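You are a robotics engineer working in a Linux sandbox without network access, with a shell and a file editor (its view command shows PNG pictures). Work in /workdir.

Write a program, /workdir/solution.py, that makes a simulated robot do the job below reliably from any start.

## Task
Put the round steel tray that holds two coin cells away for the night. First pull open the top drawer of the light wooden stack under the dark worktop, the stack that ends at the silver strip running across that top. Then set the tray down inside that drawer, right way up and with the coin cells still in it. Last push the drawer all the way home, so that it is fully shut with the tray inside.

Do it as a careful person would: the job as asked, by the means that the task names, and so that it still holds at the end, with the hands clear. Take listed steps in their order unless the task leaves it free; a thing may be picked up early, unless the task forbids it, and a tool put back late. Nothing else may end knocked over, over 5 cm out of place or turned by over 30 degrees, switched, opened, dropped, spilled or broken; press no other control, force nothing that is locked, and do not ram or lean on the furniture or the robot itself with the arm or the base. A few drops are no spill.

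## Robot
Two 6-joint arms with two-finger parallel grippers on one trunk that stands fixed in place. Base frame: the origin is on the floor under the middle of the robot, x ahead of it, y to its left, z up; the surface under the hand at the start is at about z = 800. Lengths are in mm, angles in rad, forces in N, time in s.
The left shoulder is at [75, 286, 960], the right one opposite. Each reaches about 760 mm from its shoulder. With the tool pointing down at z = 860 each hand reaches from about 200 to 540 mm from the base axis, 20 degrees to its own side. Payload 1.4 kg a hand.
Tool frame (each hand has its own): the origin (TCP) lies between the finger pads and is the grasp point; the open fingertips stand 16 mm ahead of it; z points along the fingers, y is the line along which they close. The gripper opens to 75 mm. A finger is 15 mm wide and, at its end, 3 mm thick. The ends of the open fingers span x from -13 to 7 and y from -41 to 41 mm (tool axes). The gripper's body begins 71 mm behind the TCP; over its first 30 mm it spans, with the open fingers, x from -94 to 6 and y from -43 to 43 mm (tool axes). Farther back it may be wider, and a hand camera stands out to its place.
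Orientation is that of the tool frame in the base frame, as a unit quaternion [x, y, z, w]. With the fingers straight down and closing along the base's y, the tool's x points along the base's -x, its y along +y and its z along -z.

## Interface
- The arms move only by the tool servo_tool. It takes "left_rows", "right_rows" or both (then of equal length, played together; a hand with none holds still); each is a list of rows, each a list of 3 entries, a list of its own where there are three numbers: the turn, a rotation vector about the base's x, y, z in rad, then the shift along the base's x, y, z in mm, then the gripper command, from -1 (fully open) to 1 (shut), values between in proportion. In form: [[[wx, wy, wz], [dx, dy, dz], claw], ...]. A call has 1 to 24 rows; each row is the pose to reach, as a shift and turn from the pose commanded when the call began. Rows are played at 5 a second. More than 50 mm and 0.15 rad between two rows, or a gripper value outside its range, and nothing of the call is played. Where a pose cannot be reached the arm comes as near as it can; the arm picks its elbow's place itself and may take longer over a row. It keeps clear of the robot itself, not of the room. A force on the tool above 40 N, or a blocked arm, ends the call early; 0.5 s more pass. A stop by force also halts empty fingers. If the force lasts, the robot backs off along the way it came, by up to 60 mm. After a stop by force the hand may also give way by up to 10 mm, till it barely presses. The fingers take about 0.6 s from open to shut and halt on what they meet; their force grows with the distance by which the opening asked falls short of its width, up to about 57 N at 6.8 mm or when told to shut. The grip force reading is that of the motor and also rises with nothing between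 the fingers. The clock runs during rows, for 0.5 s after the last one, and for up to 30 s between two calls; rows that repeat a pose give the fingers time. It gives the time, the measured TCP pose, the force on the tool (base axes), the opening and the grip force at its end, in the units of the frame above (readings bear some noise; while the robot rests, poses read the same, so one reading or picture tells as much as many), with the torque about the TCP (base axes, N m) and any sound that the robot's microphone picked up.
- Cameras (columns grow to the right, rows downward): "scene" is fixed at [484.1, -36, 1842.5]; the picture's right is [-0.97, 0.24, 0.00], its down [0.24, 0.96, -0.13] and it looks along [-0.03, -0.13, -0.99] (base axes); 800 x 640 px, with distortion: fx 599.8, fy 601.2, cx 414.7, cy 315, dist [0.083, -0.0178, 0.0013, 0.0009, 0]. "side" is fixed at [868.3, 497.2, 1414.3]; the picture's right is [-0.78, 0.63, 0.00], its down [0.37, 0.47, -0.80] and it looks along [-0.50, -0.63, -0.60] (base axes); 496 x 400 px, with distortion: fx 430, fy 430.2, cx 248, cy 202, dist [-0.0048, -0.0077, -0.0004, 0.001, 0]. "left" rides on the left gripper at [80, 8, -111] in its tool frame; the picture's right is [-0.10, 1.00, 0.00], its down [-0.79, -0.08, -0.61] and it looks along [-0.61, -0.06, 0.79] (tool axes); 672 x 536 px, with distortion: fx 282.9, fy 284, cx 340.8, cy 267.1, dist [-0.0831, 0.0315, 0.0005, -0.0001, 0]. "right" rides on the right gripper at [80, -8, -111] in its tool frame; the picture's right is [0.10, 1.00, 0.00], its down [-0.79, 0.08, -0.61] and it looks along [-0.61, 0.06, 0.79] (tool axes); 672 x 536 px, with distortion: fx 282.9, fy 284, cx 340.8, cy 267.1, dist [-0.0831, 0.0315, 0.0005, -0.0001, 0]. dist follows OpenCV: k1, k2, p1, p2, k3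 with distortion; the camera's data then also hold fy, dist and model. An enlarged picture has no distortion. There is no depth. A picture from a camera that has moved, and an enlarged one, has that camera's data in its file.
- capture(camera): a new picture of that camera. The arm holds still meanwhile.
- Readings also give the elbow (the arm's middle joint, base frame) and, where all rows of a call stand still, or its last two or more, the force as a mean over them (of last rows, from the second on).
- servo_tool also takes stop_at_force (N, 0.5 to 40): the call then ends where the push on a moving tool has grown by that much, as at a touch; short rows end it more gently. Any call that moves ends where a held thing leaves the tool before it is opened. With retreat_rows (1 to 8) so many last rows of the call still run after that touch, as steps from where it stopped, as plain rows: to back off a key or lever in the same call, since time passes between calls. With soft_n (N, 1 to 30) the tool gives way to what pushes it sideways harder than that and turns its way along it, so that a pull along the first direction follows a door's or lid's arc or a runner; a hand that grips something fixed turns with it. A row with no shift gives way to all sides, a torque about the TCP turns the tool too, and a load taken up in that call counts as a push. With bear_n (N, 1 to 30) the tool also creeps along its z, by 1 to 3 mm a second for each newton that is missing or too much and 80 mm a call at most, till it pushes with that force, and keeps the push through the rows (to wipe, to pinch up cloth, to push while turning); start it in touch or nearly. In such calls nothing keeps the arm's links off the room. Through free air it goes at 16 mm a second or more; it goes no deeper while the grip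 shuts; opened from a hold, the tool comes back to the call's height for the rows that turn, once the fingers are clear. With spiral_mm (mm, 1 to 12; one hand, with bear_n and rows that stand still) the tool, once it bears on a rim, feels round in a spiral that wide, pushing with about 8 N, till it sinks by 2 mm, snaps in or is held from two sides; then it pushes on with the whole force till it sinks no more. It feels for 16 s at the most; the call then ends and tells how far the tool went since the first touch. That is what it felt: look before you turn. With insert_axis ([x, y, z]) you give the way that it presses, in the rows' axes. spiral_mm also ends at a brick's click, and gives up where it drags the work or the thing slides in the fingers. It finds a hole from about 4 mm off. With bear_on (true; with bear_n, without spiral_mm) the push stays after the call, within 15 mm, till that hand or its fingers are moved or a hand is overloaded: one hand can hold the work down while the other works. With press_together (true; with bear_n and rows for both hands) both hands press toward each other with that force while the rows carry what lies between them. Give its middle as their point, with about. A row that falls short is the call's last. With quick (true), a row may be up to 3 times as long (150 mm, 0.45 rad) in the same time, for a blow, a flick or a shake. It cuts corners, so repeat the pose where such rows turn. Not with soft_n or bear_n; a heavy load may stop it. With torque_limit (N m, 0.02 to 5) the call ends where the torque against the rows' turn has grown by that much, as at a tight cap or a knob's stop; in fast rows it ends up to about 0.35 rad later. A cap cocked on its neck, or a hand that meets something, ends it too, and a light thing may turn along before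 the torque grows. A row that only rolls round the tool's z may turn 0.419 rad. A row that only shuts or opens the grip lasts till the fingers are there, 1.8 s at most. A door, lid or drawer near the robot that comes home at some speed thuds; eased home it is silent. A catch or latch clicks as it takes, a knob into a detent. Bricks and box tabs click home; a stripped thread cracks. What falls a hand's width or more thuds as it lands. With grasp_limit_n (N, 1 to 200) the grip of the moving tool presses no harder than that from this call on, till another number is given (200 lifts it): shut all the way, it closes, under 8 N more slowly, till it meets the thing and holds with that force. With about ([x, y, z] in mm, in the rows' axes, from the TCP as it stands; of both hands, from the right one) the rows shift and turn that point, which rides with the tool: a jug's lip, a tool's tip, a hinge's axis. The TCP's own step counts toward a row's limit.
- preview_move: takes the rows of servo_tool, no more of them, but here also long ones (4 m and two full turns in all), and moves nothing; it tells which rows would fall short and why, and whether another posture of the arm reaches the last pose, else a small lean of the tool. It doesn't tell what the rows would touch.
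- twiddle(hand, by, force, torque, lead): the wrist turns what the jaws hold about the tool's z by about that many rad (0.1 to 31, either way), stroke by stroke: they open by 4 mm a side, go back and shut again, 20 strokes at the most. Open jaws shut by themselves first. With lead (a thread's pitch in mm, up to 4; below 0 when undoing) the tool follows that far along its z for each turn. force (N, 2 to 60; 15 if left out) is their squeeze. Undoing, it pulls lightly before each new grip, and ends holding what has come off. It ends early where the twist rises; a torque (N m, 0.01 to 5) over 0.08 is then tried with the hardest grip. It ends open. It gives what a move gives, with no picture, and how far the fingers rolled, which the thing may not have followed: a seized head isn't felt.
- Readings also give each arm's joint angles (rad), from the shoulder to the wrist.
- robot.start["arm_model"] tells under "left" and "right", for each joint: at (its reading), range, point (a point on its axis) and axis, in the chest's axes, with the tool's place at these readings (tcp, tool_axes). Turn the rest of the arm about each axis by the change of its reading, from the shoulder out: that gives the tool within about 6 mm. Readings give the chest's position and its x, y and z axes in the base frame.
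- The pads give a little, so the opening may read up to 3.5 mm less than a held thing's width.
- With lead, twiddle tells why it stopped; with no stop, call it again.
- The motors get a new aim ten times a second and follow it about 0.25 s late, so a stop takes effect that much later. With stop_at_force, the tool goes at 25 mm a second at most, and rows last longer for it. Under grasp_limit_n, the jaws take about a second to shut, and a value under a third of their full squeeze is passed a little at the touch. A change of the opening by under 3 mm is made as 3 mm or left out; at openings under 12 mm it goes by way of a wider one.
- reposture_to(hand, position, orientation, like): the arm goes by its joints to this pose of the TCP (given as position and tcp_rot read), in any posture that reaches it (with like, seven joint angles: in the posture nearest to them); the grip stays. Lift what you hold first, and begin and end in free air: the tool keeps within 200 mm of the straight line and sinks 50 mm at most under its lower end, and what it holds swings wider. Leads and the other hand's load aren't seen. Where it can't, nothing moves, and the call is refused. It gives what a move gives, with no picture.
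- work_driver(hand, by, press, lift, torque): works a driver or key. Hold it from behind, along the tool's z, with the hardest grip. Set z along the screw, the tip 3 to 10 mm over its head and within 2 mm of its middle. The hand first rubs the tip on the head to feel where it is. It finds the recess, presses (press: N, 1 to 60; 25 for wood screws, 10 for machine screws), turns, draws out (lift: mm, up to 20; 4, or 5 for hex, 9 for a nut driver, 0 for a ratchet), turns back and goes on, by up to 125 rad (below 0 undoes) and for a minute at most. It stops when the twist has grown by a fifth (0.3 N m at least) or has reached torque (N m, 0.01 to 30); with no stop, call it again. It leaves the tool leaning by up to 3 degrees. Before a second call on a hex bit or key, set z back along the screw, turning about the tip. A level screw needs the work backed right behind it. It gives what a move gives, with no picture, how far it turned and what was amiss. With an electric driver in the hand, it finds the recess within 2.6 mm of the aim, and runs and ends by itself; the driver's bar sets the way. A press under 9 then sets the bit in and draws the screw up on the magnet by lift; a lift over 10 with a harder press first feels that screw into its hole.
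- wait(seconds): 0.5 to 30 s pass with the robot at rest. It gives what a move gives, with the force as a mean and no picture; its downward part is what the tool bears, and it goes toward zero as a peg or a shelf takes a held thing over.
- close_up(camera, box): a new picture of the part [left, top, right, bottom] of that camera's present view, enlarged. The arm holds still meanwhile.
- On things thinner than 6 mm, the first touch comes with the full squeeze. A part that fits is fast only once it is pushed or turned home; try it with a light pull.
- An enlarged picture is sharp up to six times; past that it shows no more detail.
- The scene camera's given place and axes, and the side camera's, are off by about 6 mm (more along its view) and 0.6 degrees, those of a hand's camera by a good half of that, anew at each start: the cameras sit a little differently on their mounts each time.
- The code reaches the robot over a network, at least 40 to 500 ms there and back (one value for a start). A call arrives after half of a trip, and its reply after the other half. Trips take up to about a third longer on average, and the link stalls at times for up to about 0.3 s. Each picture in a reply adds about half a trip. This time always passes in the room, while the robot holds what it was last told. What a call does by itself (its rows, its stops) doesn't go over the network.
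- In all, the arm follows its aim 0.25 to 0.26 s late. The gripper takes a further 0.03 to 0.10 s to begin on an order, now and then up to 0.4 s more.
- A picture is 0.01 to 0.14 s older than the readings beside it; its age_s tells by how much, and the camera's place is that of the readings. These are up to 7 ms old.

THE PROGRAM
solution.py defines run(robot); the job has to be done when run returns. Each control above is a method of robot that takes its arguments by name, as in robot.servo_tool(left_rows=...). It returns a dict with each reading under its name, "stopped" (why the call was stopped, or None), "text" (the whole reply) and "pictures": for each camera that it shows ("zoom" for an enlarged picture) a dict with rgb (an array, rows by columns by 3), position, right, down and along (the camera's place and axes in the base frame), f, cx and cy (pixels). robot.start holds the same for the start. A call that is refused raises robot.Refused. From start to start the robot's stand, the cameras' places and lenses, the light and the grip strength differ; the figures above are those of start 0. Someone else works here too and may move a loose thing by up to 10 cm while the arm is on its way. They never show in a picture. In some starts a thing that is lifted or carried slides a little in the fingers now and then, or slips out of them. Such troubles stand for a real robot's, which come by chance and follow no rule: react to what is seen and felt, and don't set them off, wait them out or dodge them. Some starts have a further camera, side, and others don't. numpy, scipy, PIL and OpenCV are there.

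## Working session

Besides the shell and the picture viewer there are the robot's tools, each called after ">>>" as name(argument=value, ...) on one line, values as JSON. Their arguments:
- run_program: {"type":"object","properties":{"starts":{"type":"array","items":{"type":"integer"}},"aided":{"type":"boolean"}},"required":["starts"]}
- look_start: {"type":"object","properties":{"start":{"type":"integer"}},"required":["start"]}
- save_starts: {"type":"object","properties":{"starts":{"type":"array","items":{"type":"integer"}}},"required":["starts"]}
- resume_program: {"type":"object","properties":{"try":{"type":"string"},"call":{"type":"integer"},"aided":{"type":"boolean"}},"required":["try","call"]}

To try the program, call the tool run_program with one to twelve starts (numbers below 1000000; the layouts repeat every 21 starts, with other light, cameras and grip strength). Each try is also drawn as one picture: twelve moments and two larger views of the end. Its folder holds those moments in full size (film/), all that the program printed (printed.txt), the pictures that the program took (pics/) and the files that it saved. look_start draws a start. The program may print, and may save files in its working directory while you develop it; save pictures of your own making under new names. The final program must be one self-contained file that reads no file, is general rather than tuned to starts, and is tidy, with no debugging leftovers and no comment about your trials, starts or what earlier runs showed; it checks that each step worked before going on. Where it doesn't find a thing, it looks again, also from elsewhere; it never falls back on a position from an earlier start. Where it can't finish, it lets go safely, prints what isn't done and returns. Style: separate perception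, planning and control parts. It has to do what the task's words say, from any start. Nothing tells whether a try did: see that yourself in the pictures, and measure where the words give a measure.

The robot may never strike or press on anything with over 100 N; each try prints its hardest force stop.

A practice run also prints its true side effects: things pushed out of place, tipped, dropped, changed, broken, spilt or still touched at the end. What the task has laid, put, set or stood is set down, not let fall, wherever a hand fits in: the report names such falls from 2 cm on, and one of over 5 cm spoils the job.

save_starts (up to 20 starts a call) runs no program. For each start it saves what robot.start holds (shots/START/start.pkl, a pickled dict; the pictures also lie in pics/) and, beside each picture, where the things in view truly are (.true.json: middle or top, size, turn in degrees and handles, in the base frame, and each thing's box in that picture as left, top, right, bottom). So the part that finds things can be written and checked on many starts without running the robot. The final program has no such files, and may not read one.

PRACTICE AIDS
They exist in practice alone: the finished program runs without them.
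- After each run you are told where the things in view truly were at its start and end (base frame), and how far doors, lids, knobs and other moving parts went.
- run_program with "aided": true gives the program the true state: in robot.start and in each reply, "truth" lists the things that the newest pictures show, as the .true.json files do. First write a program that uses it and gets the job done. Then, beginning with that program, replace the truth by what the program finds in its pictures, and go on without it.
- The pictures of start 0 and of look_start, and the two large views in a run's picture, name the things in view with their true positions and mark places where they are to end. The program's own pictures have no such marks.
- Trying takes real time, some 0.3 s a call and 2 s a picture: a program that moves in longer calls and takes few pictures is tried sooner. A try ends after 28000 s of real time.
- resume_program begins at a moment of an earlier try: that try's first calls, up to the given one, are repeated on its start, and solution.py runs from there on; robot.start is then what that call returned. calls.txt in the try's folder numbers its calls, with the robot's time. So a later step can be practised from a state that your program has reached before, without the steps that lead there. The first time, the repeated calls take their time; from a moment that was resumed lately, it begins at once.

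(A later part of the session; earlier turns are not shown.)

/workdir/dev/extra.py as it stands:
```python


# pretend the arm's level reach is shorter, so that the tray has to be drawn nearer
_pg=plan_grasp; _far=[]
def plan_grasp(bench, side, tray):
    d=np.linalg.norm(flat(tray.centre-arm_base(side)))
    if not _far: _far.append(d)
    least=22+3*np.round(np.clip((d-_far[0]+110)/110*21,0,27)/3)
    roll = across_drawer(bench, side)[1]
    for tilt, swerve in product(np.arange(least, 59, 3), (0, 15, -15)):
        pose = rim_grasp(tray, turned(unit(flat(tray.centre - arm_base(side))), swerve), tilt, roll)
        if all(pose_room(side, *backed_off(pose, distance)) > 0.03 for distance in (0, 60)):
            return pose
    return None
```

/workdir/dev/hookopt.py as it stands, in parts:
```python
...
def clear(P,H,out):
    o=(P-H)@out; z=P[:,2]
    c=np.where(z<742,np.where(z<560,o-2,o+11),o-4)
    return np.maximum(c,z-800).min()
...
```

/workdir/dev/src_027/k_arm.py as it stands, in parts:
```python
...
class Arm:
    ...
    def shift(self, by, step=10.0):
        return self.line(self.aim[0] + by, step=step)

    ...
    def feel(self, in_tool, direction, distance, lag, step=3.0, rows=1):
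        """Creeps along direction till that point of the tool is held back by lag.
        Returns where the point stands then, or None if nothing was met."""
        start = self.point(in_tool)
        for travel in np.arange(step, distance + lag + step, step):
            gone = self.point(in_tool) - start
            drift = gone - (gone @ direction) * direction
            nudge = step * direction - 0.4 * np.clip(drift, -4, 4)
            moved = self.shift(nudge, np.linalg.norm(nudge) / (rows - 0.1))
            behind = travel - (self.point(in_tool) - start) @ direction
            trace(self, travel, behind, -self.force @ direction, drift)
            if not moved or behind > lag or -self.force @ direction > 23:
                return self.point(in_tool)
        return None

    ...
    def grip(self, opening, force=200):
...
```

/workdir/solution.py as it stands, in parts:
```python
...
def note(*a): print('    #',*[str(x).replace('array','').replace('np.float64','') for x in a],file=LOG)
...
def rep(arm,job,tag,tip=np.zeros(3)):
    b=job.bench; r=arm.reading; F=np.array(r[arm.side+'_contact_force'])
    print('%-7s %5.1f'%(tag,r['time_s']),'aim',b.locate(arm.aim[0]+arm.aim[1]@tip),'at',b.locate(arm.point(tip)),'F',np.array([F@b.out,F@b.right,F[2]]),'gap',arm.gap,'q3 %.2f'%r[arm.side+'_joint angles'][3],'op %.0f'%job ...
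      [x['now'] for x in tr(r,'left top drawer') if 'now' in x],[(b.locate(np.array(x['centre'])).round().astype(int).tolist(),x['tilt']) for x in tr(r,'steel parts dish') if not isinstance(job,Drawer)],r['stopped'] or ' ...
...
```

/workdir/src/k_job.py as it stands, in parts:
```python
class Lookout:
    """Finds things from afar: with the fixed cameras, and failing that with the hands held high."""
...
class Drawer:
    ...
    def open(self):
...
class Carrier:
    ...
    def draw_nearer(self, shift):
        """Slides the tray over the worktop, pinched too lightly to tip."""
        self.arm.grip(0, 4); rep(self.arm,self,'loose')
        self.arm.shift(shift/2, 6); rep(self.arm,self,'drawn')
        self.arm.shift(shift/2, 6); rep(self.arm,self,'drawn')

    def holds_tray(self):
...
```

>>> run_program(starts=[21,28,35,32], aided=true)

```text
start 21: the program ran to its end; ended at 220 s after 167 calls; force stops 1, the hardest at 40 N; side effects: none; picture: runs/031_start21/film.png
truly, at the start (base frame, mm): left top drawer middle [687.0, -260.0, 635.0], slid to 0.0 (shut 0.0, open 360.0); steel parts dish middle [707.0, -212.0, 815.0], turned -135.0 degrees; cooling fan middle [370.0, -826.0, 814.0], turned to -0.0 degrees (shut 0.0, open 360.0)
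truly, at the end (base frame, mm): left top drawer middle [687.0, -260.0, 635.0], slid to -0.0 (shut 0.0, open 360.0); steel parts dish middle [703.0, -275.0, 605.0], turned -103.0 degrees; cooling fan middle [370.0, -826.0, 814.0], turned to -0.0 degrees (shut 0.0, open 360.0)
truly, parts that move: left top drawer slides from 0 (shut) to 360 (open) mm: 0 at the start, 0 to 334.6 on the way, -0 at the end; cooling fan turns from 0 (shut) to 360 (open) degrees: -0 at the start, -0 to -0 on the way, -0 at the end; far left top drawer slides from 0 (shut) to 360 (open) mm: 0 at the start, 0 to 0 on the way, 0 at the end; left second drawer slides from 0 (shut) to 360 (open) mm: 0 at the start, 0 to 0 on the way, 0 at the end; old laptop lid turns from 0 (shut) to 130 (open) degrees: -0 at the start, -0 to -0 on the way, -0 at the end
    ! left 86.3  | ["left hand out of reach, approached as far as the arm can: row 1 (row 1: the arm can't take that pose from this posture; short by 0.0 mm and 0.07 rad)"]
    ! left 210.2 stopped in row 2 (left hand): the force on the tool passed its limit at 40 N (the readings | []

start 28: the program ran to its end; ended at 250 s after 170 calls; force stops 0; side effects: none; picture: runs/031_start28/film.png
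truly, at the start (base frame, mm): left top drawer middle [720.0, 156.0, 635.0], slid to 0.0 (shut 0.0, open 360.0); steel parts dish middle [672.0, 177.0, 815.0], turned -45.0 degrees; 480 GB drive middle [498.0, 654.0, 805.0], turned -41.0 degrees; 8 GB memory module middle [417.0, 728.0, 803.0], turned -51.0 degrees; antistatic pad middle [523.0, 679.0, 801.0], turned -45.0 degrees; far left top drawer middle [390.0, 486.0, 635.0], slid to 0.0 (shut 0.0, open 360.0); used 120 GB drive middle [587.0, 580.0, 805.0], turned 41.0 degrees; laptop battery pack middle [557.0, 741.0, 811.0], turned -43.0 degrees
truly, at the end (base frame, mm): left top drawer middle [720.0, 156.0, 635.0], slid to -0.0 (shut 0.0, open 360.0); steel parts dish middle [750.0, 127.0, 605.0], turned -53.0 degrees; 8 GB memory module middle [417.0, 728.0, 803.0], turned -51.0 degrees; 480 GB drive middle [498.0, 654.0, 805.0], turned -41.0 degrees; far left top drawer middle [390.0, 486.0, 635.0], slid to 0.0 (shut 0.0, open 360.0); antistatic pad middle [523.0, 679.0, 801.0], turned -45.0 degrees; used 120 GB drive middle [587.0, 580.0, 805.0], turned 41.0 degrees; laptop battery pack middle [557.0, 741.0, 811.0], turned -43.0 degrees
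truly, parts that move: left top drawer slides from 0 (shut) to 360 (open) mm: 0 at the start, 0 to 332.4 on the way, -0 at the end; far left top drawer slides from 0 (shut) to 360 (open) mm: 0 at the start, 0 to 0 on the way, 0 at the end; left second drawer slides from 0 (shut) to 360 (open) mm: 0 at the start, 0 to 0 on the way, 0 at the end
    ! left 137.2 stopped in row 8 (left hand): the held thing left the tool; the commanded pose is now the  | []

start 35: the program ran to its end; ended at 316 s after 200 calls; force stops 0; side effects: none; picture: runs/031_start35/film.png
truly, at the start (base frame, mm): left top drawer middle [720.0, 156.0, 635.0], slid to 0.0 (shut 0.0, open 360.0); steel parts dish middle [672.0, 177.0, 815.0], turned -45.0 degrees; 480 GB drive middle [498.0, 654.0, 805.0], turned -41.0 degrees; 8 GB memory module middle [417.0, 728.0, 803.0], turned -51.0 degrees; antistatic pad middle [523.0, 679.0, 801.0], turned -45.0 degrees; used 120 GB drive middle [587.0, 580.0, 805.0], turned 41.0 degrees; far left top drawer middle [390.0, 486.0, 635.0], slid to 0.0 (shut 0.0, open 360.0)
truly, at the end (base frame, mm): left top drawer middle [720.0, 156.0, 635.0], slid to -0.0 (shut 0.0, open 360.0); steel parts dish middle [745.0, 168.0, 605.0], turned -44.0 degrees; 8 GB memory module middle [417.0, 728.0, 803.0], turned -51.0 degrees; 480 GB drive middle [498.0, 654.0, 805.0], turned -41.0 degrees; far left top drawer middle [390.0, 486.0, 635.0], slid to 0.0 (shut 0.0, open 360.0); antistatic pad middle [523.0, 679.0, 801.0], turned -45.0 degrees; used 120 GB drive middle [587.0, 580.0, 805.0], turned 41.0 degrees
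truly, parts that move: left top drawer slides from 0 (shut) to 360 (open) mm: 0 at the start, 0 to 340.9 on the way, -0 at the end; far left top drawer slides from 0 (shut) to 360 (open) mm: 0 at the start, 0 to 0 on the way, 0 at the end; left second drawer slides from 0 (shut) to 360 (open) mm: 0 at the start, 0 to 0 on the way, 0 at the end
    ! left 146.0 stopped in row 4 (left hand): the held thing left the tool; the commanded pose is now the  | []
    ! left 249.6  | ["left hand out of reach, approached as far as the arm can: row 4 (row 4: the arm can't take that pose from this posture; short by 22.0 mm and 0.0 rad)"]

start 32: the program ran to its end; ended at 230 s after 167 calls; force stops 0; side effects: coin cell tipped; picture: runs/031_start32/film.png
truly, at the start (base frame, mm): left top drawer middle [651.0, -225.0, 635.0], slid to 0.0 (shut 0.0, open 360.0); steel parts dish middle [672.0, -177.0, 815.0], turned -135.0 degrees; cooling fan middle [335.0, -791.0, 814.0], turned to -0.0 degrees (shut 0.0, open 360.0); usb board middle [480.0, -727.0, 803.0], turned 84.0 degrees; clock battery middle [433.0, -806.0, 819.0], turned -130.0 degrees; clock battery lead middle [425.0, -835.0, 818.0]
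truly, at the end (base frame, mm): left top drawer middle [651.0, -225.0, 635.0], slid to -0.0 (shut 0.0, open 360.0); steel parts dish middle [652.0, -226.0, 605.0], turned -102.0 degrees; cooling fan middle [335.0, -791.0, 814.0], turned to -0.0 degrees (shut 0.0, open 360.0); usb board middle [480.0, -727.0, 803.0], turned 84.0 degrees; clock battery middle [433.0, -806.0, 819.0], turned -130.0 degrees; opened laptop middle [288.0, -897.0, 814.0], turned -130.0 degrees
truly, parts that move: left top drawer slides from 0 (shut) to 360 (open) mm: 0 at the start, 0 to 345.2 on the way, -0 at the end; cooling fan turns from 0 (shut) to 360 (open) degrees: -0 at the start, -0 to -0 on the way, -0 at the end; far left top drawer slides from 0 (shut) to 360 (open) mm: 0 at the start, 0 to 0 on the way, 0 at the end; left second drawer slides from 0 (shut) to 360 (open) mm: 0 at the start, 0 to 0 on the way, 0 at the end; old laptop lid turns from 0 (shut) to 130 (open) degrees: -0 at the start, -0 to -0 on the way, -0 at the end
    ! right 122.3  | ["right hand out of reach, approached as far as the arm can: row 1 (row 1: the arm can't take that pose from this posture; short by 0.0 mm and 0.07 rad)"]
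```

```bash
cd /workdir; for s in 21 28 35 32; do echo == $s; grep -E "^(at rim|loose|drawn|open|closed|lift|down|rest|unload|    !|    # cells)" runs/031_start$s/log.txt | cut -c1-190; done; grep -E -A12 "^prepush" runs/031_start21/log.txt | cut -c1-170; tail -25 runs/031_start21/log.txt | cut -c1-170
```

```text
== 21
    ! left 86.3  | ["left hand out of reach, approached as far as the arm can: row 1 (row 1: the arm can't take that pose from this posture; short by 0.0 mm and 0.07 rad)"]
at rim  105.3 aim [-124.5   15.2  841.5] at [-122.7   15.5  840.1] F [5.2 6.7 1.3] gap 40.0 q3 1.41 op 333 [334.6] [([-146, -37, 815], 0)]  
loose   109.8 aim [-124.5   15.2  841.5] at [-122.    17.7  835.4] F [ 0.6 -0.1  2.9] gap 4.9 q3 1.41 op 333 [334.6] [([-148, -38, 820], 9)]  
drawn   113.0 aim [-90.7  58.6 841.5] at [-89.9  60.5 835.8] F [-2.3 -2.5 -2.3] gap 5.2 q3 1.75 op 333 [334.6] [([-119, 6, 819], 9)]  
drawn   115.6 aim [-56.9 102.  841.5] at [-56.8 101.6 839.4] F [-4.4 -4.6 -2.4] gap 6.5 q3 2.03 op 333 [334.6] [([-87, 48, 815], 0)]  
open    116.9 aim [-56.9 102.  841.5] at [-56.2 102.7 840.8] F [-2.3 -3.  -1.8] gap 32.5 q3 2.04 op 333 [334.6] [([-86, 48, 815], 0)]  
at rim  134.7 aim [-65.1  99.8 836.8] at [-63.9 100.2 834.7] F [5.3 6.8 1. ] gap 40.6 q3 1.62 op 333 [334.6] [([-86, 48, 815], 0)]  
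closed  137.3 aim [-65.1  99.8 836.8] at [-65.   95.4 838.4] F [3.5 3.3 1.3] gap 4.4 q3 1.61 op 333 [334.6] [([-90, 45, 816], 3)]  
lift    138.8 aim [-56.1 106.6 873.6] at [-55.8 106.5 872.6] F [-1.7 -1.7 -4.7] gap 4.4 q3 1.61 op 333 [334.6] [([-81, 58, 847], 4)]  
down    147.6 aim [142.9  69.5 654.5] at [144.2  69.6 654.8] F [2.2 2.5 0.5] gap 4.4 q3 2.04 op 333 [334.6] [([149, 17, 628], 5)]  
rest    153.7 aim [144.3  72.6 622.5] at [142.9  64.6 630.4] F [1.3 2.2 2.4] gap 4.4 q3 2.01 op 333 [334.6] [([146, 11, 606], 2)]  
unload  154.6 aim [142.9  64.6 628.4] at [143.6  63.7 631.5] F [0.7 5.1 2.2] gap 4.4 q3 1.99 op 333 [334.6] [([147, 10, 607], 3)]  
open    156.0 aim [142.9  64.6 628.4] at [143.1  63.1 631.9] F [ 0.6  1.5 -0.1] gap 32.4 q3 1.98 op 333 [334.6] [([147, 11, 605], 0)]  
    # cells [2] [np.float32(0.40777814), np.float32(0.32964826)]
    ! left 210.2 stopped in row 2 (left hand): the force on the tool passed its limit at 40 N (the readings | []
== 28
at rim  126.3 aim [-141.7 -105.7  825.4] at [-140.7 -106.2  821.4] F [ 2.2 -3.3  1.4] gap 40.0 q3 1.59 op 339 [332.3] [([-158, -55, 815], 0)]  
loose   131.8 aim [-141.7 -105.7  825.4] at [-140.2 -101.8  822.6] F [ 3.6 -3.6  1. ] gap 5.9 q3 1.59 op 339 [332.3] [([-169, -57, 815], 0)]  
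drawn   134.7 aim [-108.1 -155.5  825.4] at [-108.5 -153.5  823.2] F [-4.6  7.1 -3.7] gap 5.6 q3 1.92 op 339 [332.3] [([-140, -109, 815], 0)]  
    ! left 137.2 stopped in row 8 (left hand): the held thing left the tool; the commanded pose is now the  | []
drawn   137.2 aim [ -88.8 -186.1  824.7] at [ -88.8 -186.1  824.7] F [-0.5  0.2 -0.5] gap 0.0 q3 2.10 op 339 [332.3] [([-128, -128, 815], 0)] stopped in row 8 (left hand): the held thing lef
open    138.7 aim [ -88.8 -186.1  824.7] at [ -89.1 -186.3  824.7] F [-0.4  0.2  0.2] gap 32.0 q3 2.10 op 339 [332.3] [([-128, -128, 815], 0)]  
at rim  161.3 aim [-107.  -180.8  824.7] at [-106.9 -182.9  823.8] F [ 4.5 -6.5  1.7] gap 40.0 q3 1.73 op 339 [332.3] [([-128, -128, 815], 0)]  
closed  164.3 aim [-107.  -180.8  824.7] at [-107.5 -179.4  825.1] F [ 2.4 -4.3  0.8] gap 3.2 q3 1.72 op 339 [332.3] [([-133, -132, 818], 6)]  
lift    166.0 aim [ -98.1 -192.4  859.5] at [ -99.  -192.5  861.2] F [-2.6  4.7 -3.9] gap 3.2 q3 1.75 op 339 [332.3] [([-124, -145, 853], 6)]  
down    177.4 aim [143.8 -20.2 634.3] at [143.9 -21.2 636.8] F [ 0.3 -1.2 -2.5] gap 3.2 q3 1.20 op 339 [332.3] [([154, 31, 620], 2)]  
rest    182.9 aim [143.4 -23.4 610.3] at [144.6 -17.3 621.6] F [-1.  -5.2  2.9] gap 3.2 q3 1.17 op 339 [332.3] [([154, 35, 607], 3)]  
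unload  184.2 aim [144.6 -17.3 619.6] at [146.  -19.1 623.1] F [ 0.  -4.5  0.3] gap 3.2 q3 1.14 op 339 [332.3] [([154, 34, 606], 2)]  
open    185.8 aim [144.6 -17.3 619.6] at [146.  -17.  624.3] F [-0.5 -1.5 -0.2] gap 32.2 q3 1.14 op 339 [332.4] [([156, 34, 605], 0)]  
    # cells [2] [np.float32(0.24292377), np.float32(0.17521489)]
== 35
at rim  139.2 aim [-136.8  -87.1  848.2] at [-135.4  -88.8  846.4] F [ 2.8 -4.3  0.8] gap 40.0 q3 1.65 op 338 [340.9] [([-157, -37, 815], 0)]  
loose   144.1 aim [-136.8  -87.1  848.2] at [-135.5  -88.1  846.4] F [ 2.7 -3.5  1.5] gap 9.0 q3 1.65 op 338 [340.9] [([-158, -35, 815], 0)]  
    ! left 146.0 stopped in row 4 (left hand): the held thing left the tool; the commanded pose is now the  | []
drawn   146.0 aim [-123.5 -100.7  850.7] at [-123.5 -100.7  850.7] F [ 2.1 -3.3  1. ] gap 2.2 q3 1.76 op 338 [340.9] [([-165, -52, 818], 7)] stopped in row 4 (left hand): the held thing left
drawn   149.0 aim [ -87.4 -154.8  850.7] at [ -90.  -150.1  853.6] F [-3.2  5.8 -3.5] gap 3.1 q3 2.08 op 338 [340.9] [([-132, -102, 815], 0)]  
open    150.6 aim [ -87.4 -154.8  850.7] at [ -90.  -151.   853.5] F [-2.7  2.8 -2.3] gap 32.2 q3 2.08 op 338 [340.9] [([-131, -102, 815], 0)]  
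at rim  174.2 aim [-108.2 -155.3  839.7] at [-108.5 -153.9  841.2] F [ 4.2 -3.6  0.5] gap 40.3 q3 1.81 op 338 [340.9] [([-131, -102, 815], 0)]  
loose   179.0 aim [-108.2 -155.3  839.7] at [-110.  -151.   842.4] F [ 1.8 -2.1  1.2] gap 5.6 q3 1.80 op 338 [340.9] [([-134, -102, 816], 1)]  
drawn   181.1 aim [ -87.9 -183.8  839.7] at [ -90.7 -178.8  843.3] F [-3.   5.  -1.6] gap 5.3 q3 1.97 op 338 [340.9] [([-121, -133, 815], 0)]  
drawn   183.2 aim [ -67.7 -212.4  839.7] at [ -70.3 -207.7  843.2] F [-3.5  5.7 -2.2] gap 5.3 q3 2.14 op 338 [340.9] [([-101, -163, 815], 0)]  
open    184.8 aim [ -67.7 -212.4  839.7] at [ -70.5 -208.   843.3] F [-3.   3.5 -1.1] gap 32.5 q3 2.14 op 338 [340.9] [([-101, -163, 815], 0)]  
at rim  210.8 aim [ -75.5 -212.2  839.6] at [ -77.5 -210.4  841.5] F [ 1.  -1.8  0.8] gap 40.3 q3 1.94 op 338 [340.9] [([-101, -163, 815], 0)]  
closed  213.8 aim [ -75.5 -212.2  839.6] at [ -79.3 -202.9  846.2] F [ 1.4 -0.6  0.9] gap 4.3 q3 1.93 op 338 [340.9] [([-108, -158, 817], 4)]  
lift    215.8 aim [ -70.8 -214.4  881.4] at [ -73.6 -213.3  884. ] F [ 0.6 -0.4 -8.1] gap 4.3 q3 1.88 op 338 [340.9] [([-102, -170, 851], 5)]  
down    229.7 aim [145.3 -28.6 660.1] at [145.  -24.8 663.3] F [ 0.2 -5.4  0.2] gap 4.3 q3 1.45 op 338 [340.9] [([138, 20, 628], 5)]  
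rest    237.0 aim [145.3 -28.2 632.1] at [145.  -21.6 642. ] F [ 0.2 -4.9  1.2] gap 4.3 q3 1.40 op 338 [340.9] [([138, 22, 607], 5)]  
unload  238.4 aim [145.  -21.6 640. ] at [145.6 -23.3 643.6] F [ 0.4 -2.5  0. ] gap 4.3 q3 1.38 op 338 [340.9] [([138, 21, 608], 6)]  
open    240.0 aim [145.  -21.6 640. ] at [145.3 -20.3 645.7] F [ 0.5 -2.7 -0.2] gap 32.2 q3 1.37 op 338 [340.8] [([139, 19, 605], 0)]  
    # cells [1] [np.float32(0.23454688), np.float32(0.14771807)]
    # cells [1, 2] [np.float32(0.33585623), np.float32(0.2919055)]
    ! left 249.6  | ["left hand out of reach, approached as far as the arm can: row 4 (row 4: the arm can't take that pose from this posture; short by 22.0 mm and 0.0 rad)"]
== 32
at rim  110.3 aim [-149.8    7.5  823.1] at [-148.     8.4  820.3] F [2.1 3.5 1.1] gap 40.0 q3 1.64 op 341 [345.2] [([-167, -38, 815], 0)]  
loose   115.2 aim [-149.8    7.5  823.1] at [-147.2   10.3  813.6] F [1.9 2.3 0.4] gap 4.8 q3 1.63 op 341 [345.2] [([-167, -37, 824], 18)]  
drawn   118.0 aim [-113.3   61.3  823.1] at [-110.1   66.4  814.6] F [-3.5 -3.9 -3.5] gap 4.8 q3 1.99 op 341 [345.2] [([-133, 20, 823], 17)]  
drawn   120.8 aim [-76.8 115.1 823.1] at [-72.  121.7 814.3] F [-2. -4. -3.] gap 4.8 q3 2.30 op 341 [345.2] [([-95, 76, 823], 17)]  
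    ! right 122.3  | ["right hand out of reach, approached as far as the arm can: row 1 (row 1: the arm can't take that pose from this posture; short by 0.0 mm and 0.07 rad)"]
open    122.3 aim [-73.6 119.1 816.5] at [-73.6 119.1 816.5] F [-0.2  0.1 -0.9] gap 31.8 q3 2.29 op 341 [345.2] [([-97, 71, 815], 0)]  
at rim  142.5 aim [-78.5 117.4 825.3] at [-76.6 118.1 822.8] F [2.9 5.7 1.5] gap 39.6 q3 1.83 op 341 [345.2] [([-97, 71, 815], 0)]  
closed  145.3 aim [-78.5 117.4 825.3] at [-77.8 113.5 827.3] F [ 1.5 -0.6  4.1] gap 3.7 q3 1.81 op 341 [345.2] [([-99, 67, 816], 2)]  
lift    146.9 aim [-69.7 125.3 862.5] at [-69.6 126.3 863.5] F [-0.6  0.3 -5.3] gap 3.7 q3 1.82 op 341 [345.2] [([-92, 81, 850], 3)]  
down    157.0 aim [146.3  69.9 636.5] at [146.7  69.2 638.5] F [0.8 2.1 0.1] gap 3.7 q3 2.00 op 341 [345.2] [([158, 15, 624], 3)]  
rest    162.7 aim [145.8  72.7 608.5] at [147.   64.6 618. ] F [0.5 1.8 6.2] gap 3.7 q3 1.97 op 341 [345.2] [([157, 11, 605], 1)]  
unload  163.9 aim [147.   64.6 616. ] at [147.6  63.7 620. ] F [-0.1  6.4  4.2] gap 3.7 q3 1.95 op 341 [345.2] [([158, 10, 606], 2)]  
open    166.2 aim [147.   64.6 616. ] at [147.9  63.8 620.1] F [-0.4  0.4 -0.5] gap 31.4 q3 1.95 op 341 [345.2] [([157, 11, 605], 0)]  
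    # cells [2] [np.float32(0.45534104), np.float32(0.22991231)]
prepush 175.0 aim [ 342.8 -150.   704.6] at [ 344.2 -148.6  704. ] F [ 1.6 -0.2  3.8] gap 0.0 q3 2.24 op 333 [334.6] []  
push    183.9 aim [  12.  -150.   704.6] at [  13.5 -156.1  704. ] F [10.7  1.1  4.5] gap 0.0 q3 1.11 op 333 [25.2] []  
       feel 2 behind -0.3 res 4.2 drift 0.0
       feel 3 behind 0.2 res 14.6 drift 0.4
       feel 4 behind -0.5 res 9.8 drift 0.3
       feel 6 behind 0.5 res 15.0 drift 0.1
       feel 8 behind 0.2 res 9.2 drift 0.2
       feel 9 behind 0.1 res 9.6 drift 0.3
       feel 10 behind 1.0 res 16.0 drift 0.3
       feel 12 behind 0.6 res 10.5 drift 0.1
       feel 14 behind 0.8 res 10.1 drift 0.4
       feel 15 behind 0.4 res 15.2 drift 0.4
       feel 16 behind 0.6 res 10.1 drift 0.2
       feel 9 behind 0.1 res 9.6 drift 0.3
       feel 10 behind 1.0 res 16.0 drift 0.3
       feel 12 behind 0.6 res 10.5 drift 0.1
       feel 14 behind 0.8 res 10.1 drift 0.4
       feel 15 behind 0.4 res 15.2 drift 0.4
       feel 16 behind 0.6 res 10.1 drift 0.2
       feel 18 behind 0.6 res 11.0 drift 0.4
       feel 20 behind 1.0 res 10.2 drift 0.4
       feel 21 behind 0.6 res 10.9 drift 0.4
       feel 22 behind 0.4 res 16.3 drift 0.3
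       feel 24 behind 0.2 res 10.2 drift 0.0
       feel 26 behind 0.2 res 9.8 drift 0.3
       feel 27 behind 0.8 res 12.0 drift 0.3
       feel 28 behind 1.6 res 16.6 drift 0.3
       feel 30 behind 2.4 res 23.0 drift 0.5
       feel 32 behind 3.5 res 24.3 drift 0.8
home    204.1 aim [ -19.5 -149.6  703.4] at [ -14.5 -157.   703.6] F [24.3  5.1  8.7] gap 0.0 q3 0.85 op 333 [-0.0] []  
push    205.2 aim [ -12.5 -157.1  703.7] at [ -11.6 -158.5  704.3] F [-4.9 -1.9 -3.6] gap 0.0 q3 0.87 op 333 [-0.0] []  
       feel 2 behind -0.1 res 9.2 drift 0.0
       feel 3 behind 0.9 res 16.5 drift 1.4
       feel 4 behind 2.1 res 19.8 drift 1.3
       feel 6 behind 3.2 res 22.5 drift 1.1
    ! left 210.2 stopped in row 2 (left hand): the force on the tool passed its limit at 40 N (the readings | []
       feel 8 behind 7.3 res 7.1 drift 1.1
home    210.2 aim [ -11.8 -156.2  699.5] at [ -11.8 -156.2  699.5] F [7.1 2.9 3. ] gap 0.0 q3 0.83 op 333 [-0.0] [] stopped in row 2 (left hand): the force on the tool pa
```

```bash
cd /workdir; grep -n -B8 -A4 "249.6" runs/031_start35/log.txt | cut -c1-200; grep "249\.\|25[0-9]\." runs/031_start35/calls.txt | cut -c1-200| head; python3 - <<'E'
import glob,re
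for f in sorted(glob.glob('/workdir/runs/028*/log.txt'))+sorted(glob.glob('/workdir/runs/031*/log.txt')):
    L=open(f).read().split('prepush')[-1].split('\n')
    seq=[];cur=[]
    for l in L:
        m=re.match(r'\s+feel (\S+) behind (\S+) res (\S+)',l)
        if m: cur.append((float(m[2]),float(m[3])))
        elif l.startswith('home'): seq.append(cur);cur=[]
    print(f.split('/')[3],' | '.join('free max %.1f/%.0f; '%(max([c[0] for c in s[:-4]] or [0]),max([c[1] for c in s[:-4]] or [0]))+' '.join('%.1f/%.0f'%c for c in s[-4:]) for s in seq))
E
```

```text
111-open    240.0 aim [145.  -21.6 640. ] at [145.3 -20.3 645.7] F [ 0.5 -2.7 -0.2] gap 32.2 q3 1.37 op 338 [340.8] [([139, 19, 605], 0)]  
112-away    241.7 aim [145.3 -31.5 673.5] at [146.  -29.9 676.1] F [-0.7  4.7 -3.6] gap 32.2 q3 1.48 op 338 [340.8] [([139, 19, 605], 0)]  
113-    # sight [0.61, 0.53, 0.58, 0.43] [115, 115, 114, 0] [144.5  34.9 638.8] 7
114-sight   244.5 aim [145.4 -25.5 738.4] at [145.  -26.6 740.2] F [-0.6 -8.   1.1] gap 32.2 q3 1.48 op 338 [340.8] [([139, 19, 605], 0)]  
115-    # cells [1] [np.float32(0.23454688), np.float32(0.14771807)]
116-    # sight [0.63, 0.59, 0.56, 0.52] [124, 123, 0, 0] [145.6  42.3 638.7] 6
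117-sight   247.3 aim [145.4  54.5 798.4] at [143.4  52.6 798.9] F [ -1.1 -15.4   0.1] gap 32.2 q3 0.67 op 338 [340.8] [([139, 19, 605], 0)]  
118-    # cells [1, 2] [np.float32(0.33585623), np.float32(0.2919055)]
119:    ! left 249.6  | ["left hand out of reach, approached as far as the arm can: row 4 (row 4: the arm can't take that pose from this posture; short by 22.0 mm and 0.0 rad)"]
120-prepush 265.2 aim [349.8 149.4 717. ] at [347.5 148.4 715.4] F [-1.3  1.7 -6.3] gap 0.0 q3 2.19 op 338 [340.8] []  
121-push    274.5 aim [ 12.  150.  715.1] at [  8.8 150.5 721.5] F [ 8.9 -3.   6.2] gap 0.0 q3 1.24 op 338 [22.9] []  
122-       feel 2 behind 0.1 res 9.7 drift 0.0
123-       feel 3 behind -1.0 res 7.9 drift 0.3
163 249.6 s servo_tool
164 255.2 s servo_tool
165 257.3 s servo_tool
028_start21 free max 0.7/16; -0.5/10 -0.7/10 -0.3/14 0.8/26 | free max 0.0/0; 0.3/12 1.4/21 2.2/18 3.4/30
028_start27 free max 1.3/12; 0.3/16 1.8/13 3.1/23 4.3/22 | free max 0.0/0; 0.7/16 2.2/15 3.5/14 4.9/17
028_start28 free max 0.4/11; 0.8/9 2.2/12 3.4/19 4.6/15 | free max -0.1/13; 1.2/12 2.6/14 3.7/16 4.9/19
028_start32 free max 0.4/12; 0.4/17 1.8/15 3.2/15 4.6/16 | free max -1.0/9; 0.2/11 1.7/12 3.2/12 4.7/13
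028_start33 free max 0.7/12; 0.6/11 2.0/13 3.4/15 4.7/18 | free max -0.5/12; 1.1/14 2.4/16 3.9/16 5.4/18
028_start34 free max 1.0/12; 0.9/9 1.8/16 2.7/9 4.1/17 | free max -1.4/11; 0.0/13 1.4/16 2.8/16 4.3/17
028_start35 free max 0.1/15; 1.4/15 2.8/18 3.8/21 5.1/20 | free max -0.8/9; 0.7/13 1.8/17 3.1/22 4.5/20
028_start36 free max 1.0/12; 0.6/12 2.0/12 3.4/15 4.9/16 | free max -1.5/13; -0.1/13 1.4/14 2.8/22 4.6/17
028_start37 free max 1.4/12; 0.5/14 1.7/15 3.0/17 4.3/17 | free max -0.2/11; 1.2/13 2.5/16 3.7/18 4.9/18
028_start38 free max 1.1/10; 0.4/7 1.7/13 3.0/16 4.5/17 | free max 0.0/0; 0.9/15 2.3/14 3.7/20 5.1/18
028_start39 free max 0.8/12; 1.0/15 2.5/14 3.9/14 5.3/16 | free max -1.4/13; 0.0/14 1.4/16 2.9/16 4.3/19
031_start21 free max 1.0/16; 0.8/12 1.6/17 2.4/23 3.5/24 | free max -0.1/9; 0.9/16 2.1/20 3.2/22 7.3/7
031_start28 free max 0.4/13; 1.4/15 2.6/15 3.8/17 5.1/18 | free max 0.0/0; 0.5/12 1.8/12 3.2/14 4.4/17
031_start32 free max 0.8/12; 0.4/8 1.4/13 2.8/14 4.3/16 | free max -1.2/10; 0.2/12 1.6/12 3.1/14 4.3/14
031_start35 free max 0.1/13; 0.5/11 1.8/15 3.2/18 4.6/18 | free max -1.2/8; 0.4/17 1.8/19 3.0/18 4.4/20
```

```bash
cd /workdir; python3 - <<'E'
p='src/k_job.py'; s=open(p).read()
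s=s.replace("self.arm.grip(0, 4); rep","self.arm.grip(0, 2.5); rep")
open(p,'w').write(s)
p='src/k_arm.py'; s=open(p).read()
s=s.replace("if not moved or behind > lag or -self.force @ direction > 23:","if not moved or behind > (lag / 2 if -self.force @ direction > 20 else lag):")
open(p,'w').write(s)
E
sh dev/build.sh ../dev/extra.py; python3 -c "import ast;ast.parse(open('/workdir/solution.py').read())"
```

```text
(no output)
```

>>> run_program(starts=[21,32,29,24,25,26], aided=true)

```text
start 21: the program ran to its end; ended at 219 s after 164 calls; force stops 1, the hardest at 40 N; side effects: none; picture: runs/032_start21/film.png
truly, at the start (base frame, mm): left top drawer middle [687.0, -260.0, 635.0], slid to 0.0 (shut 0.0, open 360.0); steel parts dish middle [707.0, -212.0, 815.0], turned -135.0 degrees; cooling fan middle [370.0, -826.0, 814.0], turned to -0.0 degrees (shut 0.0, open 360.0)
truly, at the end (base frame, mm): left top drawer middle [687.0, -260.0, 635.0], slid to -0.0 (shut 0.0, open 360.0); steel parts dish middle [706.0, -276.0, 605.0], turned -98.0 degrees; cooling fan middle [370.0, -826.0, 814.0], turned to -0.0 degrees (shut 0.0, open 360.0)
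truly, parts that move: left top drawer slides from 0 (shut) to 360 (open) mm: 0 at the start, 0 to 341.6 on the way, -0 at the end; cooling fan turns from 0 (shut) to 360 (open) degrees: -0 at the start, -0 to -0 on the way, -0 at the end; far left top drawer slides from 0 (shut) to 360 (open) mm: 0 at the start, 0 to 0 on the way, 0 at the end; left second drawer slides from 0 (shut) to 360 (open) mm: 0 at the start, 0 to 0 on the way, 0 at the end; old laptop lid turns from 0 (shut) to 130 (open) degrees: -0 at the start, -0 to -0 on the way, -0 at the end
    ! left 83.1  | ["left hand out of reach, approached as far as the arm can: row 1 (row 1: the arm can't take that pose from this posture; short by 0.0 mm and 0.052 rad)"]
    ! left 204.1 stopped in row 2 (left hand): the force on the tool passed its limit at 40 N (the readings | []

start 32: the program ran to its end; ended at 231 s after 169 calls; force stops 0; side effects: none; picture: runs/032_start32/film.png
truly, at the start (base frame, mm): left top drawer middle [651.0, -225.0, 635.0], slid to 0.0 (shut 0.0, open 360.0); steel parts dish middle [672.0, -177.0, 815.0], turned -135.0 degrees; cooling fan middle [335.0, -791.0, 814.0], turned to -0.0 degrees (shut 0.0, open 360.0); usb board middle [480.0, -727.0, 803.0], turned 84.0 degrees; clock battery middle [433.0, -806.0, 819.0], turned -130.0 degrees; clock battery lead middle [425.0, -835.0, 818.0]
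truly, at the end (base frame, mm): left top drawer middle [651.0, -225.0, 635.0], slid to -0.0 (shut 0.0, open 360.0); steel parts dish middle [648.0, -227.0, 605.0], turned -111.0 degrees; cooling fan middle [335.0, -791.0, 814.0], turned to -0.0 degrees (shut 0.0, open 360.0); usb board middle [480.0, -727.0, 803.0], turned 84.0 degrees; clock battery middle [433.0, -806.0, 819.0], turned -130.0 degrees; opened laptop middle [288.0, -897.0, 814.0], turned -130.0 degrees
truly, parts that move: left top drawer slides from 0 (shut) to 360 (open) mm: 0 at the start, 0 to 343.3 on the way, -0 at the end; cooling fan turns from 0 (shut) to 360 (open) degrees: -0 at the start, -0 to -0 on the way, -0 at the end; far left top drawer slides from 0 (shut) to 360 (open) mm: 0 at the start, 0 to 0 on the way, 0 at the end; left second drawer slides from 0 (shut) to 360 (open) mm: 0 at the start, 0 to 0 on the way, 0 at the end; old laptop lid turns from 0 (shut) to 130 (open) degrees: -0 at the start, -0 to -0 on the way, -0 at the end
    ! right 119.0 stopped in row 9 (right hand): the held thing left the tool; the commanded pose is now the | []
    ! right 122.2 stopped in row 11 (right hand): the held thing left the tool; the commanded pose is now th | []
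    ! left 210.5  | ['heard: thud']

start 29: the program ran to its end; ended at 241 s after 173 calls; force stops 0; side effects: none; picture: runs/032_start29/film.png
truly, at the start (base frame, mm): left top drawer middle [651.0, -225.0, 635.0], slid to 0.0 (shut 0.0, open 360.0); steel parts dish middle [672.0, -177.0, 815.0], turned -135.0 degrees; cooling fan middle [335.0, -791.0, 814.0], turned to -0.0 degrees (shut 0.0, open 360.0); usb board middle [480.0, -727.0, 803.0], turned 84.0 degrees; clock battery middle [434.0, -806.0, 819.0], turned -130.0 degrees; clock battery lead middle [425.0, -835.0, 818.0]; opened laptop middle [288.0, -897.0, 814.0], turned -130.0 degrees
truly, at the end (base frame, mm): left top drawer middle [651.0, -225.0, 635.0], slid to -0.0 (shut 0.0, open 360.0); steel parts dish middle [646.0, -230.0, 605.0], turned -96.0 degrees; cooling fan middle [335.0, -791.0, 814.0], turned to -0.0 degrees (shut 0.0, open 360.0); usb board middle [480.0, -727.0, 803.0], turned 84.0 degrees; clock battery middle [434.0, -806.0, 819.0], turned -130.0 degrees; opened laptop middle [288.0, -897.0, 814.0], turned -130.0 degrees
truly, parts that move: left top drawer slides from 0 (shut) to 360 (open) mm: 0 at the start, 0 to 343.3 on the way, -0 at the end; cooling fan turns from 0 (shut) to 360 (open) degrees: -0 at the start, -0 to -0 on the way, -0 at the end; far left top drawer slides from 0 (shut) to 360 (open) mm: 0 at the start, 0 to 0 on the way, 0 at the end; left second drawer slides from 0 (shut) to 360 (open) mm: 0 at the start, 0 to 0 on the way, 0 at the end

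start 24: the program ran to its end; ended at 245 s after 168 calls; force stops 0; side effects: none; picture: runs/032_start24/film.png
truly, at the start (base frame, mm): left top drawer middle [687.0, -260.0, 635.0], slid to 0.0 (shut 0.0, open 360.0); steel parts dish middle [707.0, -212.0, 815.0], turned -135.0 degrees; cooling fan middle [370.0, -826.0, 814.0], turned to -0.0 degrees (shut 0.0, open 360.0); usb board middle [516.0, -762.0, 803.0], turned 84.0 degrees; clock battery middle [469.0, -841.0, 819.0], turned -130.0 degrees
truly, at the end (base frame, mm): left top drawer middle [687.0, -260.0, 635.0], slid to -0.0 (shut 0.0, open 360.0); steel parts dish middle [682.0, -277.0, 605.0], turned -94.0 degrees; cooling fan middle [370.0, -826.0, 814.0], turned to -0.0 degrees (shut 0.0, open 360.0); usb board middle [516.0, -762.0, 803.0], turned 84.0 degrees
truly, parts that move: left top drawer slides from 0 (shut) to 360 (open) mm: 0 at the start, 0 to 342.3 on the way, -0 at the end; cooling fan turns from 0 (shut) to 360 (open) degrees: -0 at the start, -0 to -0 on the way, -0 at the end; far left top drawer slides from 0 (shut) to 360 (open) mm: 0 at the start, 0 to 0 on the way, 0 at the end; left second drawer slides from 0 (shut) to 360 (open) mm: 0 at the start, 0 to 0 on the way, 0 at the end; old laptop lid turns from 0 (shut) to 130 (open) degrees: -0 at the start, -0 to -0 on the way, -0 at the end
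    ! left 226.1  | ['heard: thud']

start 25: the program ran to its end; ended at 258 s after 190 calls; force stops 0; side effects: none; picture: runs/032_start25/film.png
truly, at the start (base frame, mm): left top drawer middle [720.0, 156.0, 635.0], slid to 0.0 (shut 0.0, open 360.0); steel parts dish middle [672.0, 177.0, 815.0], turned -45.0 degrees; 480 GB drive middle [498.0, 654.0, 805.0], turned -41.0 degrees; 8 GB memory module middle [417.0, 728.0, 803.0], turned -51.0 degrees; far left top drawer middle [390.0, 486.0, 635.0], slid to 0.0 (shut 0.0, open 360.0); antistatic pad middle [523.0, 679.0, 801.0], turned -45.0 degrees; used 120 GB drive middle [587.0, 580.0, 805.0], turned 41.0 degrees; laptop battery pack middle [557.0, 741.0, 811.0], turned -43.0 degrees
truly, at the end (base frame, mm): left top drawer middle [720.0, 156.0, 635.0], slid to -0.0 (shut 0.0, open 360.0); steel parts dish middle [745.0, 165.0, 605.0], turned -50.0 degrees; 8 GB memory module middle [417.0, 728.0, 803.0], turned -51.0 degrees; 480 GB drive middle [498.0, 654.0, 805.0], turned -41.0 degrees; far left top drawer middle [390.0, 486.0, 635.0], slid to 0.0 (shut 0.0, open 360.0); antistatic pad middle [523.0, 679.0, 801.0], turned -45.0 degrees; used 120 GB drive middle [587.0, 580.0, 805.0], turned 41.0 degrees
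truly, parts that move: left top drawer slides from 0 (shut) to 360 (open) mm: 0 at the start, 0 to 341 on the way, -0 at the end; far left top drawer slides from 0 (shut) to 360 (open) mm: 0 at the start, 0 to 0 on the way, 0 at the end; left second drawer slides from 0 (shut) to 360 (open) mm: 0 at the start, 0 to 0 on the way, 0 at the end
    ! right 46.3  | ["right hand out of reach, approached as far as the arm can: row 1 (row 1: the arm can't take that pose from this posture; short by 0.0 mm and 0.07 rad)"]
    ! left 122.0 stopped in row 3 (left hand): the held thing left the tool; the commanded pose is now the  | []

start 26: the program ran to its end; ended at 289 s after 174 calls; force stops 0; side effects: none; picture: runs/032_start26/film.png
truly, at the start (base frame, mm): left top drawer middle [651.0, -225.0, 635.0], slid to 0.0 (shut 0.0, open 360.0); steel parts dish middle [672.0, -177.0, 815.0], turned -135.0 degrees; cooling fan middle [335.0, -791.0, 814.0], turned to -0.0 degrees (shut 0.0, open 360.0); usb board middle [480.0, -727.0, 803.0], turned 84.0 degrees; clock battery middle [434.0, -806.0, 819.0], turned -130.0 degrees; clock battery lead middle [425.0, -835.0, 818.0]; opened laptop middle [288.0, -897.0, 814.0], turned -130.0 degrees
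truly, at the end (base frame, mm): left top drawer middle [651.0, -225.0, 635.0], slid to -0.0 (shut 0.0, open 360.0); steel parts dish middle [650.0, -251.0, 605.0], turned -100.0 degrees; cooling fan middle [335.0, -791.0, 814.0], turned to -0.0 degrees (shut 0.0, open 360.0); usb board middle [480.0, -727.0, 803.0], turned 84.0 degrees
truly, parts that move: left top drawer slides from 0 (shut) to 360 (open) mm: 0 at the start, 0 to 345.7 on the way, -0 at the end; cooling fan turns from 0 (shut) to 360 (open) degrees: -0 at the start, -0 to -0 on the way, -0 at the end; far left top drawer slides from 0 (shut) to 360 (open) mm: 0 at the start, 0 to 0 on the way, 0 at the end; left second drawer slides from 0 (shut) to 360 (open) mm: 0 at the start, 0 to 0 on the way, 0 at the end; old laptop lid turns from 0 (shut) to 130 (open) degrees: -0 at the start, -0 to -0 on the way, -0 at the end
```

```bash
cd /workdir; for s in 21 32 29 24 25 26; do echo == $s; grep -E "^(loose|drawn|closed|    # cells)" runs/032_start$s/log.txt | sed -E 's/aim \[[^]]*\] //; s/F \[[^]]*\] //; s/q3.*\[[0-9.]+\] //' | cut -c1-130; done; tail -14 runs/032_start21/log.txt | cut -c1-170
```

```text
== 21
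loose   106.8 at [-121.3   17.5  833.4] gap 5.1 [([-146, -37, 820], 9)]  
drawn   109.8 at [-89.4  60.8 834.3] gap 5.5 [([-117, 7, 819], 8)]  
drawn   112.6 at [-54.7 104.  834.4] gap 5.7 [([-82, 50, 818], 6)]  
closed  135.1 at [-59.6  96.  837.8] gap 4.0 [([-83, 46, 816], 3)]  
    # cells [2] [np.float32(0.43346983), np.float32(0.39023703)]
== 32
loose   116.4 at [-148.3    8.9  821.3] gap 9.6 [([-169, -40, 815], 1)]  
drawn   119.0 at [-122.3   46.4  820.5] gap 3.3 [([-153, -4, 824], 20)] stopped in row 9 (right hand): the held thing left the too
drawn   122.2 at [-88.   97.8 823.9] gap 0.0 [([-131, 29, 815], 0)] stopped in row 11 (right hand): the held thing left the tool; 
closed  148.2 at [-111.2   75.1  821.3] gap 4.4 [([-136, 29, 818], 7)]  
    # cells [2] [np.float32(0.5462142), np.float32(0.35656124)]
== 29
loose   122.3 at [-147.     6.8  818.1] gap 8.9 [([-169, -41, 816], 2)]  
drawn   125.2 at [-112.8   58.5  818.3] gap 8.9 [([-136, 13, 816], 2)]  
drawn   128.0 at [-74.4 113.3 818. ] gap 8.9 [([-97, 66, 816], 2)]  
closed  155.1 at [-76.6 111.  823. ] gap 3.0 [([-97, 63, 816], 3)]  
    # cells [2] [np.float32(0.44058084), np.float32(0.3735245)]
== 24
loose   123.7 at [-132.    -4.   818.8] gap 9.0 [([-158, -45, 815], 0)]  
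drawn   126.4 at [-96.4  41.8 818.8] gap 9.0 [([-123, 0, 815], 0)]  
drawn   129.2 at [-59.5  90.3 818.4] gap 9.0 [([-85, 48, 815], 0)]  
closed  154.9 at [-61.7  89.9 821.9] gap 4.5 [([-85, 47, 816], 2)]  
    # cells [2] [np.float32(0.4449125), np.float32(0.25791466)]
== 25
loose   117.7 at [-133.4  -76.7  837. ] gap 6.1 [([-167, -32, 818], 7)]  
drawn   120.5 at [-100.5 -130.7  840.6] gap 6.7 [([-138, -88, 815], 0)]  
drawn   122.0 at [ -93.7 -140.2  845.2] gap 4.0 [([-133, -96, 815], 0)] stopped in row 3 (left hand): the held thing left the tool
loose   149.6 at [-109.5 -138.4  836.2] gap 2.9 [([-141, -95, 819], 7)]  
drawn   151.4 at [ -92.5 -163.2  839.4] gap 4.2 [([-125, -121, 815], 1)]  
drawn   153.2 at [ -71.7 -191.5  839.5] gap 4.2 [([-105, -150, 815], 0)]  
closed  175.3 at [ -80.9 -187.4  837.3] gap 4.2 [([-108, -147, 817], 3)]  
    # cells [2] [np.float32(0.24262151), np.float32(0.2184454)]
== 26
loose   145.6 at [-134.    -8.2  823.5] gap 9.4 [([-152, -58, 815], 1)]  
drawn   148.7 at [-98.6  44.1 823.1] gap 9.2 [([-120, -5, 815], 1)]  
drawn   151.8 at [-62.4  98.1 822.8] gap 9.2 [([-83, 48, 815], 1)]  
closed  186.0 at [-66.3  94.4 826.1] gap 4.6 [([-85, 45, 816], 1)]  
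    # cells [2] [np.float32(0.4367928), np.float32(0.3050545)]
       feel 26 behind -1.8 res 11.2 drift 0.7
       feel 27 behind -1.4 res 15.5 drift 0.6
       feel 28 behind -0.4 res 20.0 drift 0.5
       feel 30 behind 0.8 res 20.1 drift 0.6
       feel 32 behind 1.9 res 22.8 drift 0.6
    ! left 204.1 stopped in row 2 (left hand): the force on the tool passed its limit at 40 N (the readings | []
       feel 33 behind 5.0 res 9.7 drift 0.9
home    204.1 aim [ -13.  -157.9  702. ] at [ -13.  -157.9  702. ] F [9.7 3.3 4.7] gap 0.0 q3 0.84 op 341 [-0.0] [] stopped in row 2 (left hand): the force on the tool pa
push    205.1 aim [ -10.9 -158.2  701.9] at [ -12.3 -157.4  701. ] F [-8.3 -4.5 -6.8] gap 0.0 q3 0.86 op 341 [-0.0] []  
       feel 2 behind 0.6 res 10.2 drift 0.0
       feel 3 behind 1.9 res 13.1 drift 1.1
       feel 4 behind 2.8 res 18.6 drift 1.2
       feel 6 behind 3.7 res 23.7 drift 1.2
home    208.9 aim [ -16.9 -158.8  703.1] at [ -14.7 -157.5  699.4] F [23.7  5.   9.1] gap 0.0 q3 0.81 op 341 [-0.0] []  
```

```bash
cd /workdir; python3 - <<'E'
import glob,re,collections
import numpy as np
LAG={'face':4,'in':3,'rest':6,'home':4}
st=collections.defaultdict(list)
for f in sorted(glob.glob('/workdir/runs/02[678]*/log.txt')+glob.glob('/workdir/runs/03*/log.txt')):
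    cur=[]
    for l in open(f):
        m=re.match(r'\s+feel (\S+) behind (\S+) res (\S+)',l)
        if m: cur.append((float(m[1]),float(m[2]),float(m[3])))
        elif not l.startswith(' ') and cur:
            tag=l.split()[0]; lag=LAG.get(tag)
            if lag:
                low=0; idx=None
                for i,(t,b,r) in enumerate(cur):
                    low=min(low,b)
                    if b-low>(lag/2 if r>20 else lag): idx=i;break
                if idx is not None:
                    # true advance lost
                    lost=(cur[-1][0]-cur[-1][1])-(cur[idx][0]-cur[idx][1])
                    st[tag].append(lost)
                    if lost>1.5: print(f.split('/')[3],tag,'lost %.1f'%lost,cur[max(0,idx-2):idx+3])
                else: st[tag+'_none'].append(cur[-1][1])
            cur=[]
for k,v in st.items(): print(k,len(v),np.percentile(v,[0,50,90,100]).round(1))
E
```

```text
032_start29 in lost 18.1 [(6.0, -3.8, 3.1), (12.0, -0.4, 7.2), (18.0, -0.9, 3.7), (24.0, -1.5, 3.1)]
face 48 [-0.2  0.   0.5  1.5]
in_none 45 [-1.7  1.6  2.3  2.7]
rest 36 [0.  0.  0.2 1.4]
home 71 [-2.1  0.   0.8  1.5]
in 35 [ 0.   0.   0.6 18.1]
face_none 1 [4. 4. 4. 4.]
home_none 1 [0.8 0.8 0.8 0.8]
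```

```bash
cd /workdir; python3 - <<'E'
import glob,re,collections
import numpy as np
LAG={'face':4,'in':3,'rest':6,'home':4}
for TH in (18,19.5,21):
  st=collections.defaultdict(list)
  for f in sorted(glob.glob('/workdir/runs/02[678]*/log.txt')+glob.glob('/workdir/runs/03*/log.txt')):
    cur=[]
    for l in open(f):
        m=re.match(r'\s+feel (\S+) behind (\S+) res (\S+)',l)
        if m: cur.append((float(m[1]),float(m[2]),float(m[3])))
        elif not l.startswith(' ') and cur:
            tag=l.split()[0]; lag=LAG.get(tag)
            if lag:
                idx=None
                for i,(t,b,r) in enumerate(cur):
                    if b>lag or r>TH: idx=i;break
                if idx is not None:
                    lost=(cur[-1][0]-cur[-1][1])-(cur[idx][0]-cur[idx][1])
                    st[tag].append(lost)
                    if lost>1.5: print(TH,f.split('/')[3],tag,'lost %.1f'%lost,cur[max(0,idx-2):idx+3])
            cur=[]
  print(TH,{k:np.percentile(v,[50,90,100]).round(1).tolist() for k,v in st.items()})
E
```

```text
18 {'face': [0.0, 0.0, 1.5], 'rest': [0.0, 0.0, 0.0], 'home': [0.0, 0.8, 1.4], 'in': [0.0, 0.0, 0.0]}
19.5 {'face': [0.0, 0.0, 1.5], 'rest': [0.0, 0.0, 0.0], 'home': [0.0, 0.1, 1.0], 'in': [0.0, 0.0, 0.0]}
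21 {'face': [0.0, 0.0, 0.0], 'rest': [0.0, 0.0, 0.0], 'home': [0.0, 0.1, 1.0], 'in': [0.0, 0.0, 0.0]}
```

```bash
cd /workdir; python3 - <<'E'
p='src/k_arm.py'; s=open(p).read()
s=s.replace("if not moved or behind > (lag / 2 if -self.force @ direction > 20 else lag):","if not moved or behind > lag or -self.force @ direction > 19:")
open(p,'w').write(s)
p='src/k_job.py'; s=open(p).read()
s=s.replace("""        self.arm.shift(shift/2, 6); rep(self.arm,self,'drawn')
        self.arm.shift(shift/2, 6); rep(self.arm,self,'drawn')
""","""        self.arm.shift(shift, 6); rep(self.arm,self,'drawn')
""")
open(p,'w').write(s)
E
cat > dev/extra2.py <<'E'


# pretend the fixed cameras show nothing
_fv=Lookout.fixed_view
def _blind(self,name):
    v=_fv(self,name); v.clear[:]=0; return v
Lookout.fixed_view=_blind
_fb=Lookout.find_bench
def _find(self):
    b=_fb(self); note('bench',b.origin,b.out*100); return b
Lookout.find_bench=_find
E
sh dev/build.sh ../dev/extra2.py; python3 -c "import ast;ast.parse(open('/workdir/solution.py').read())"
```

```text
(no output)
```

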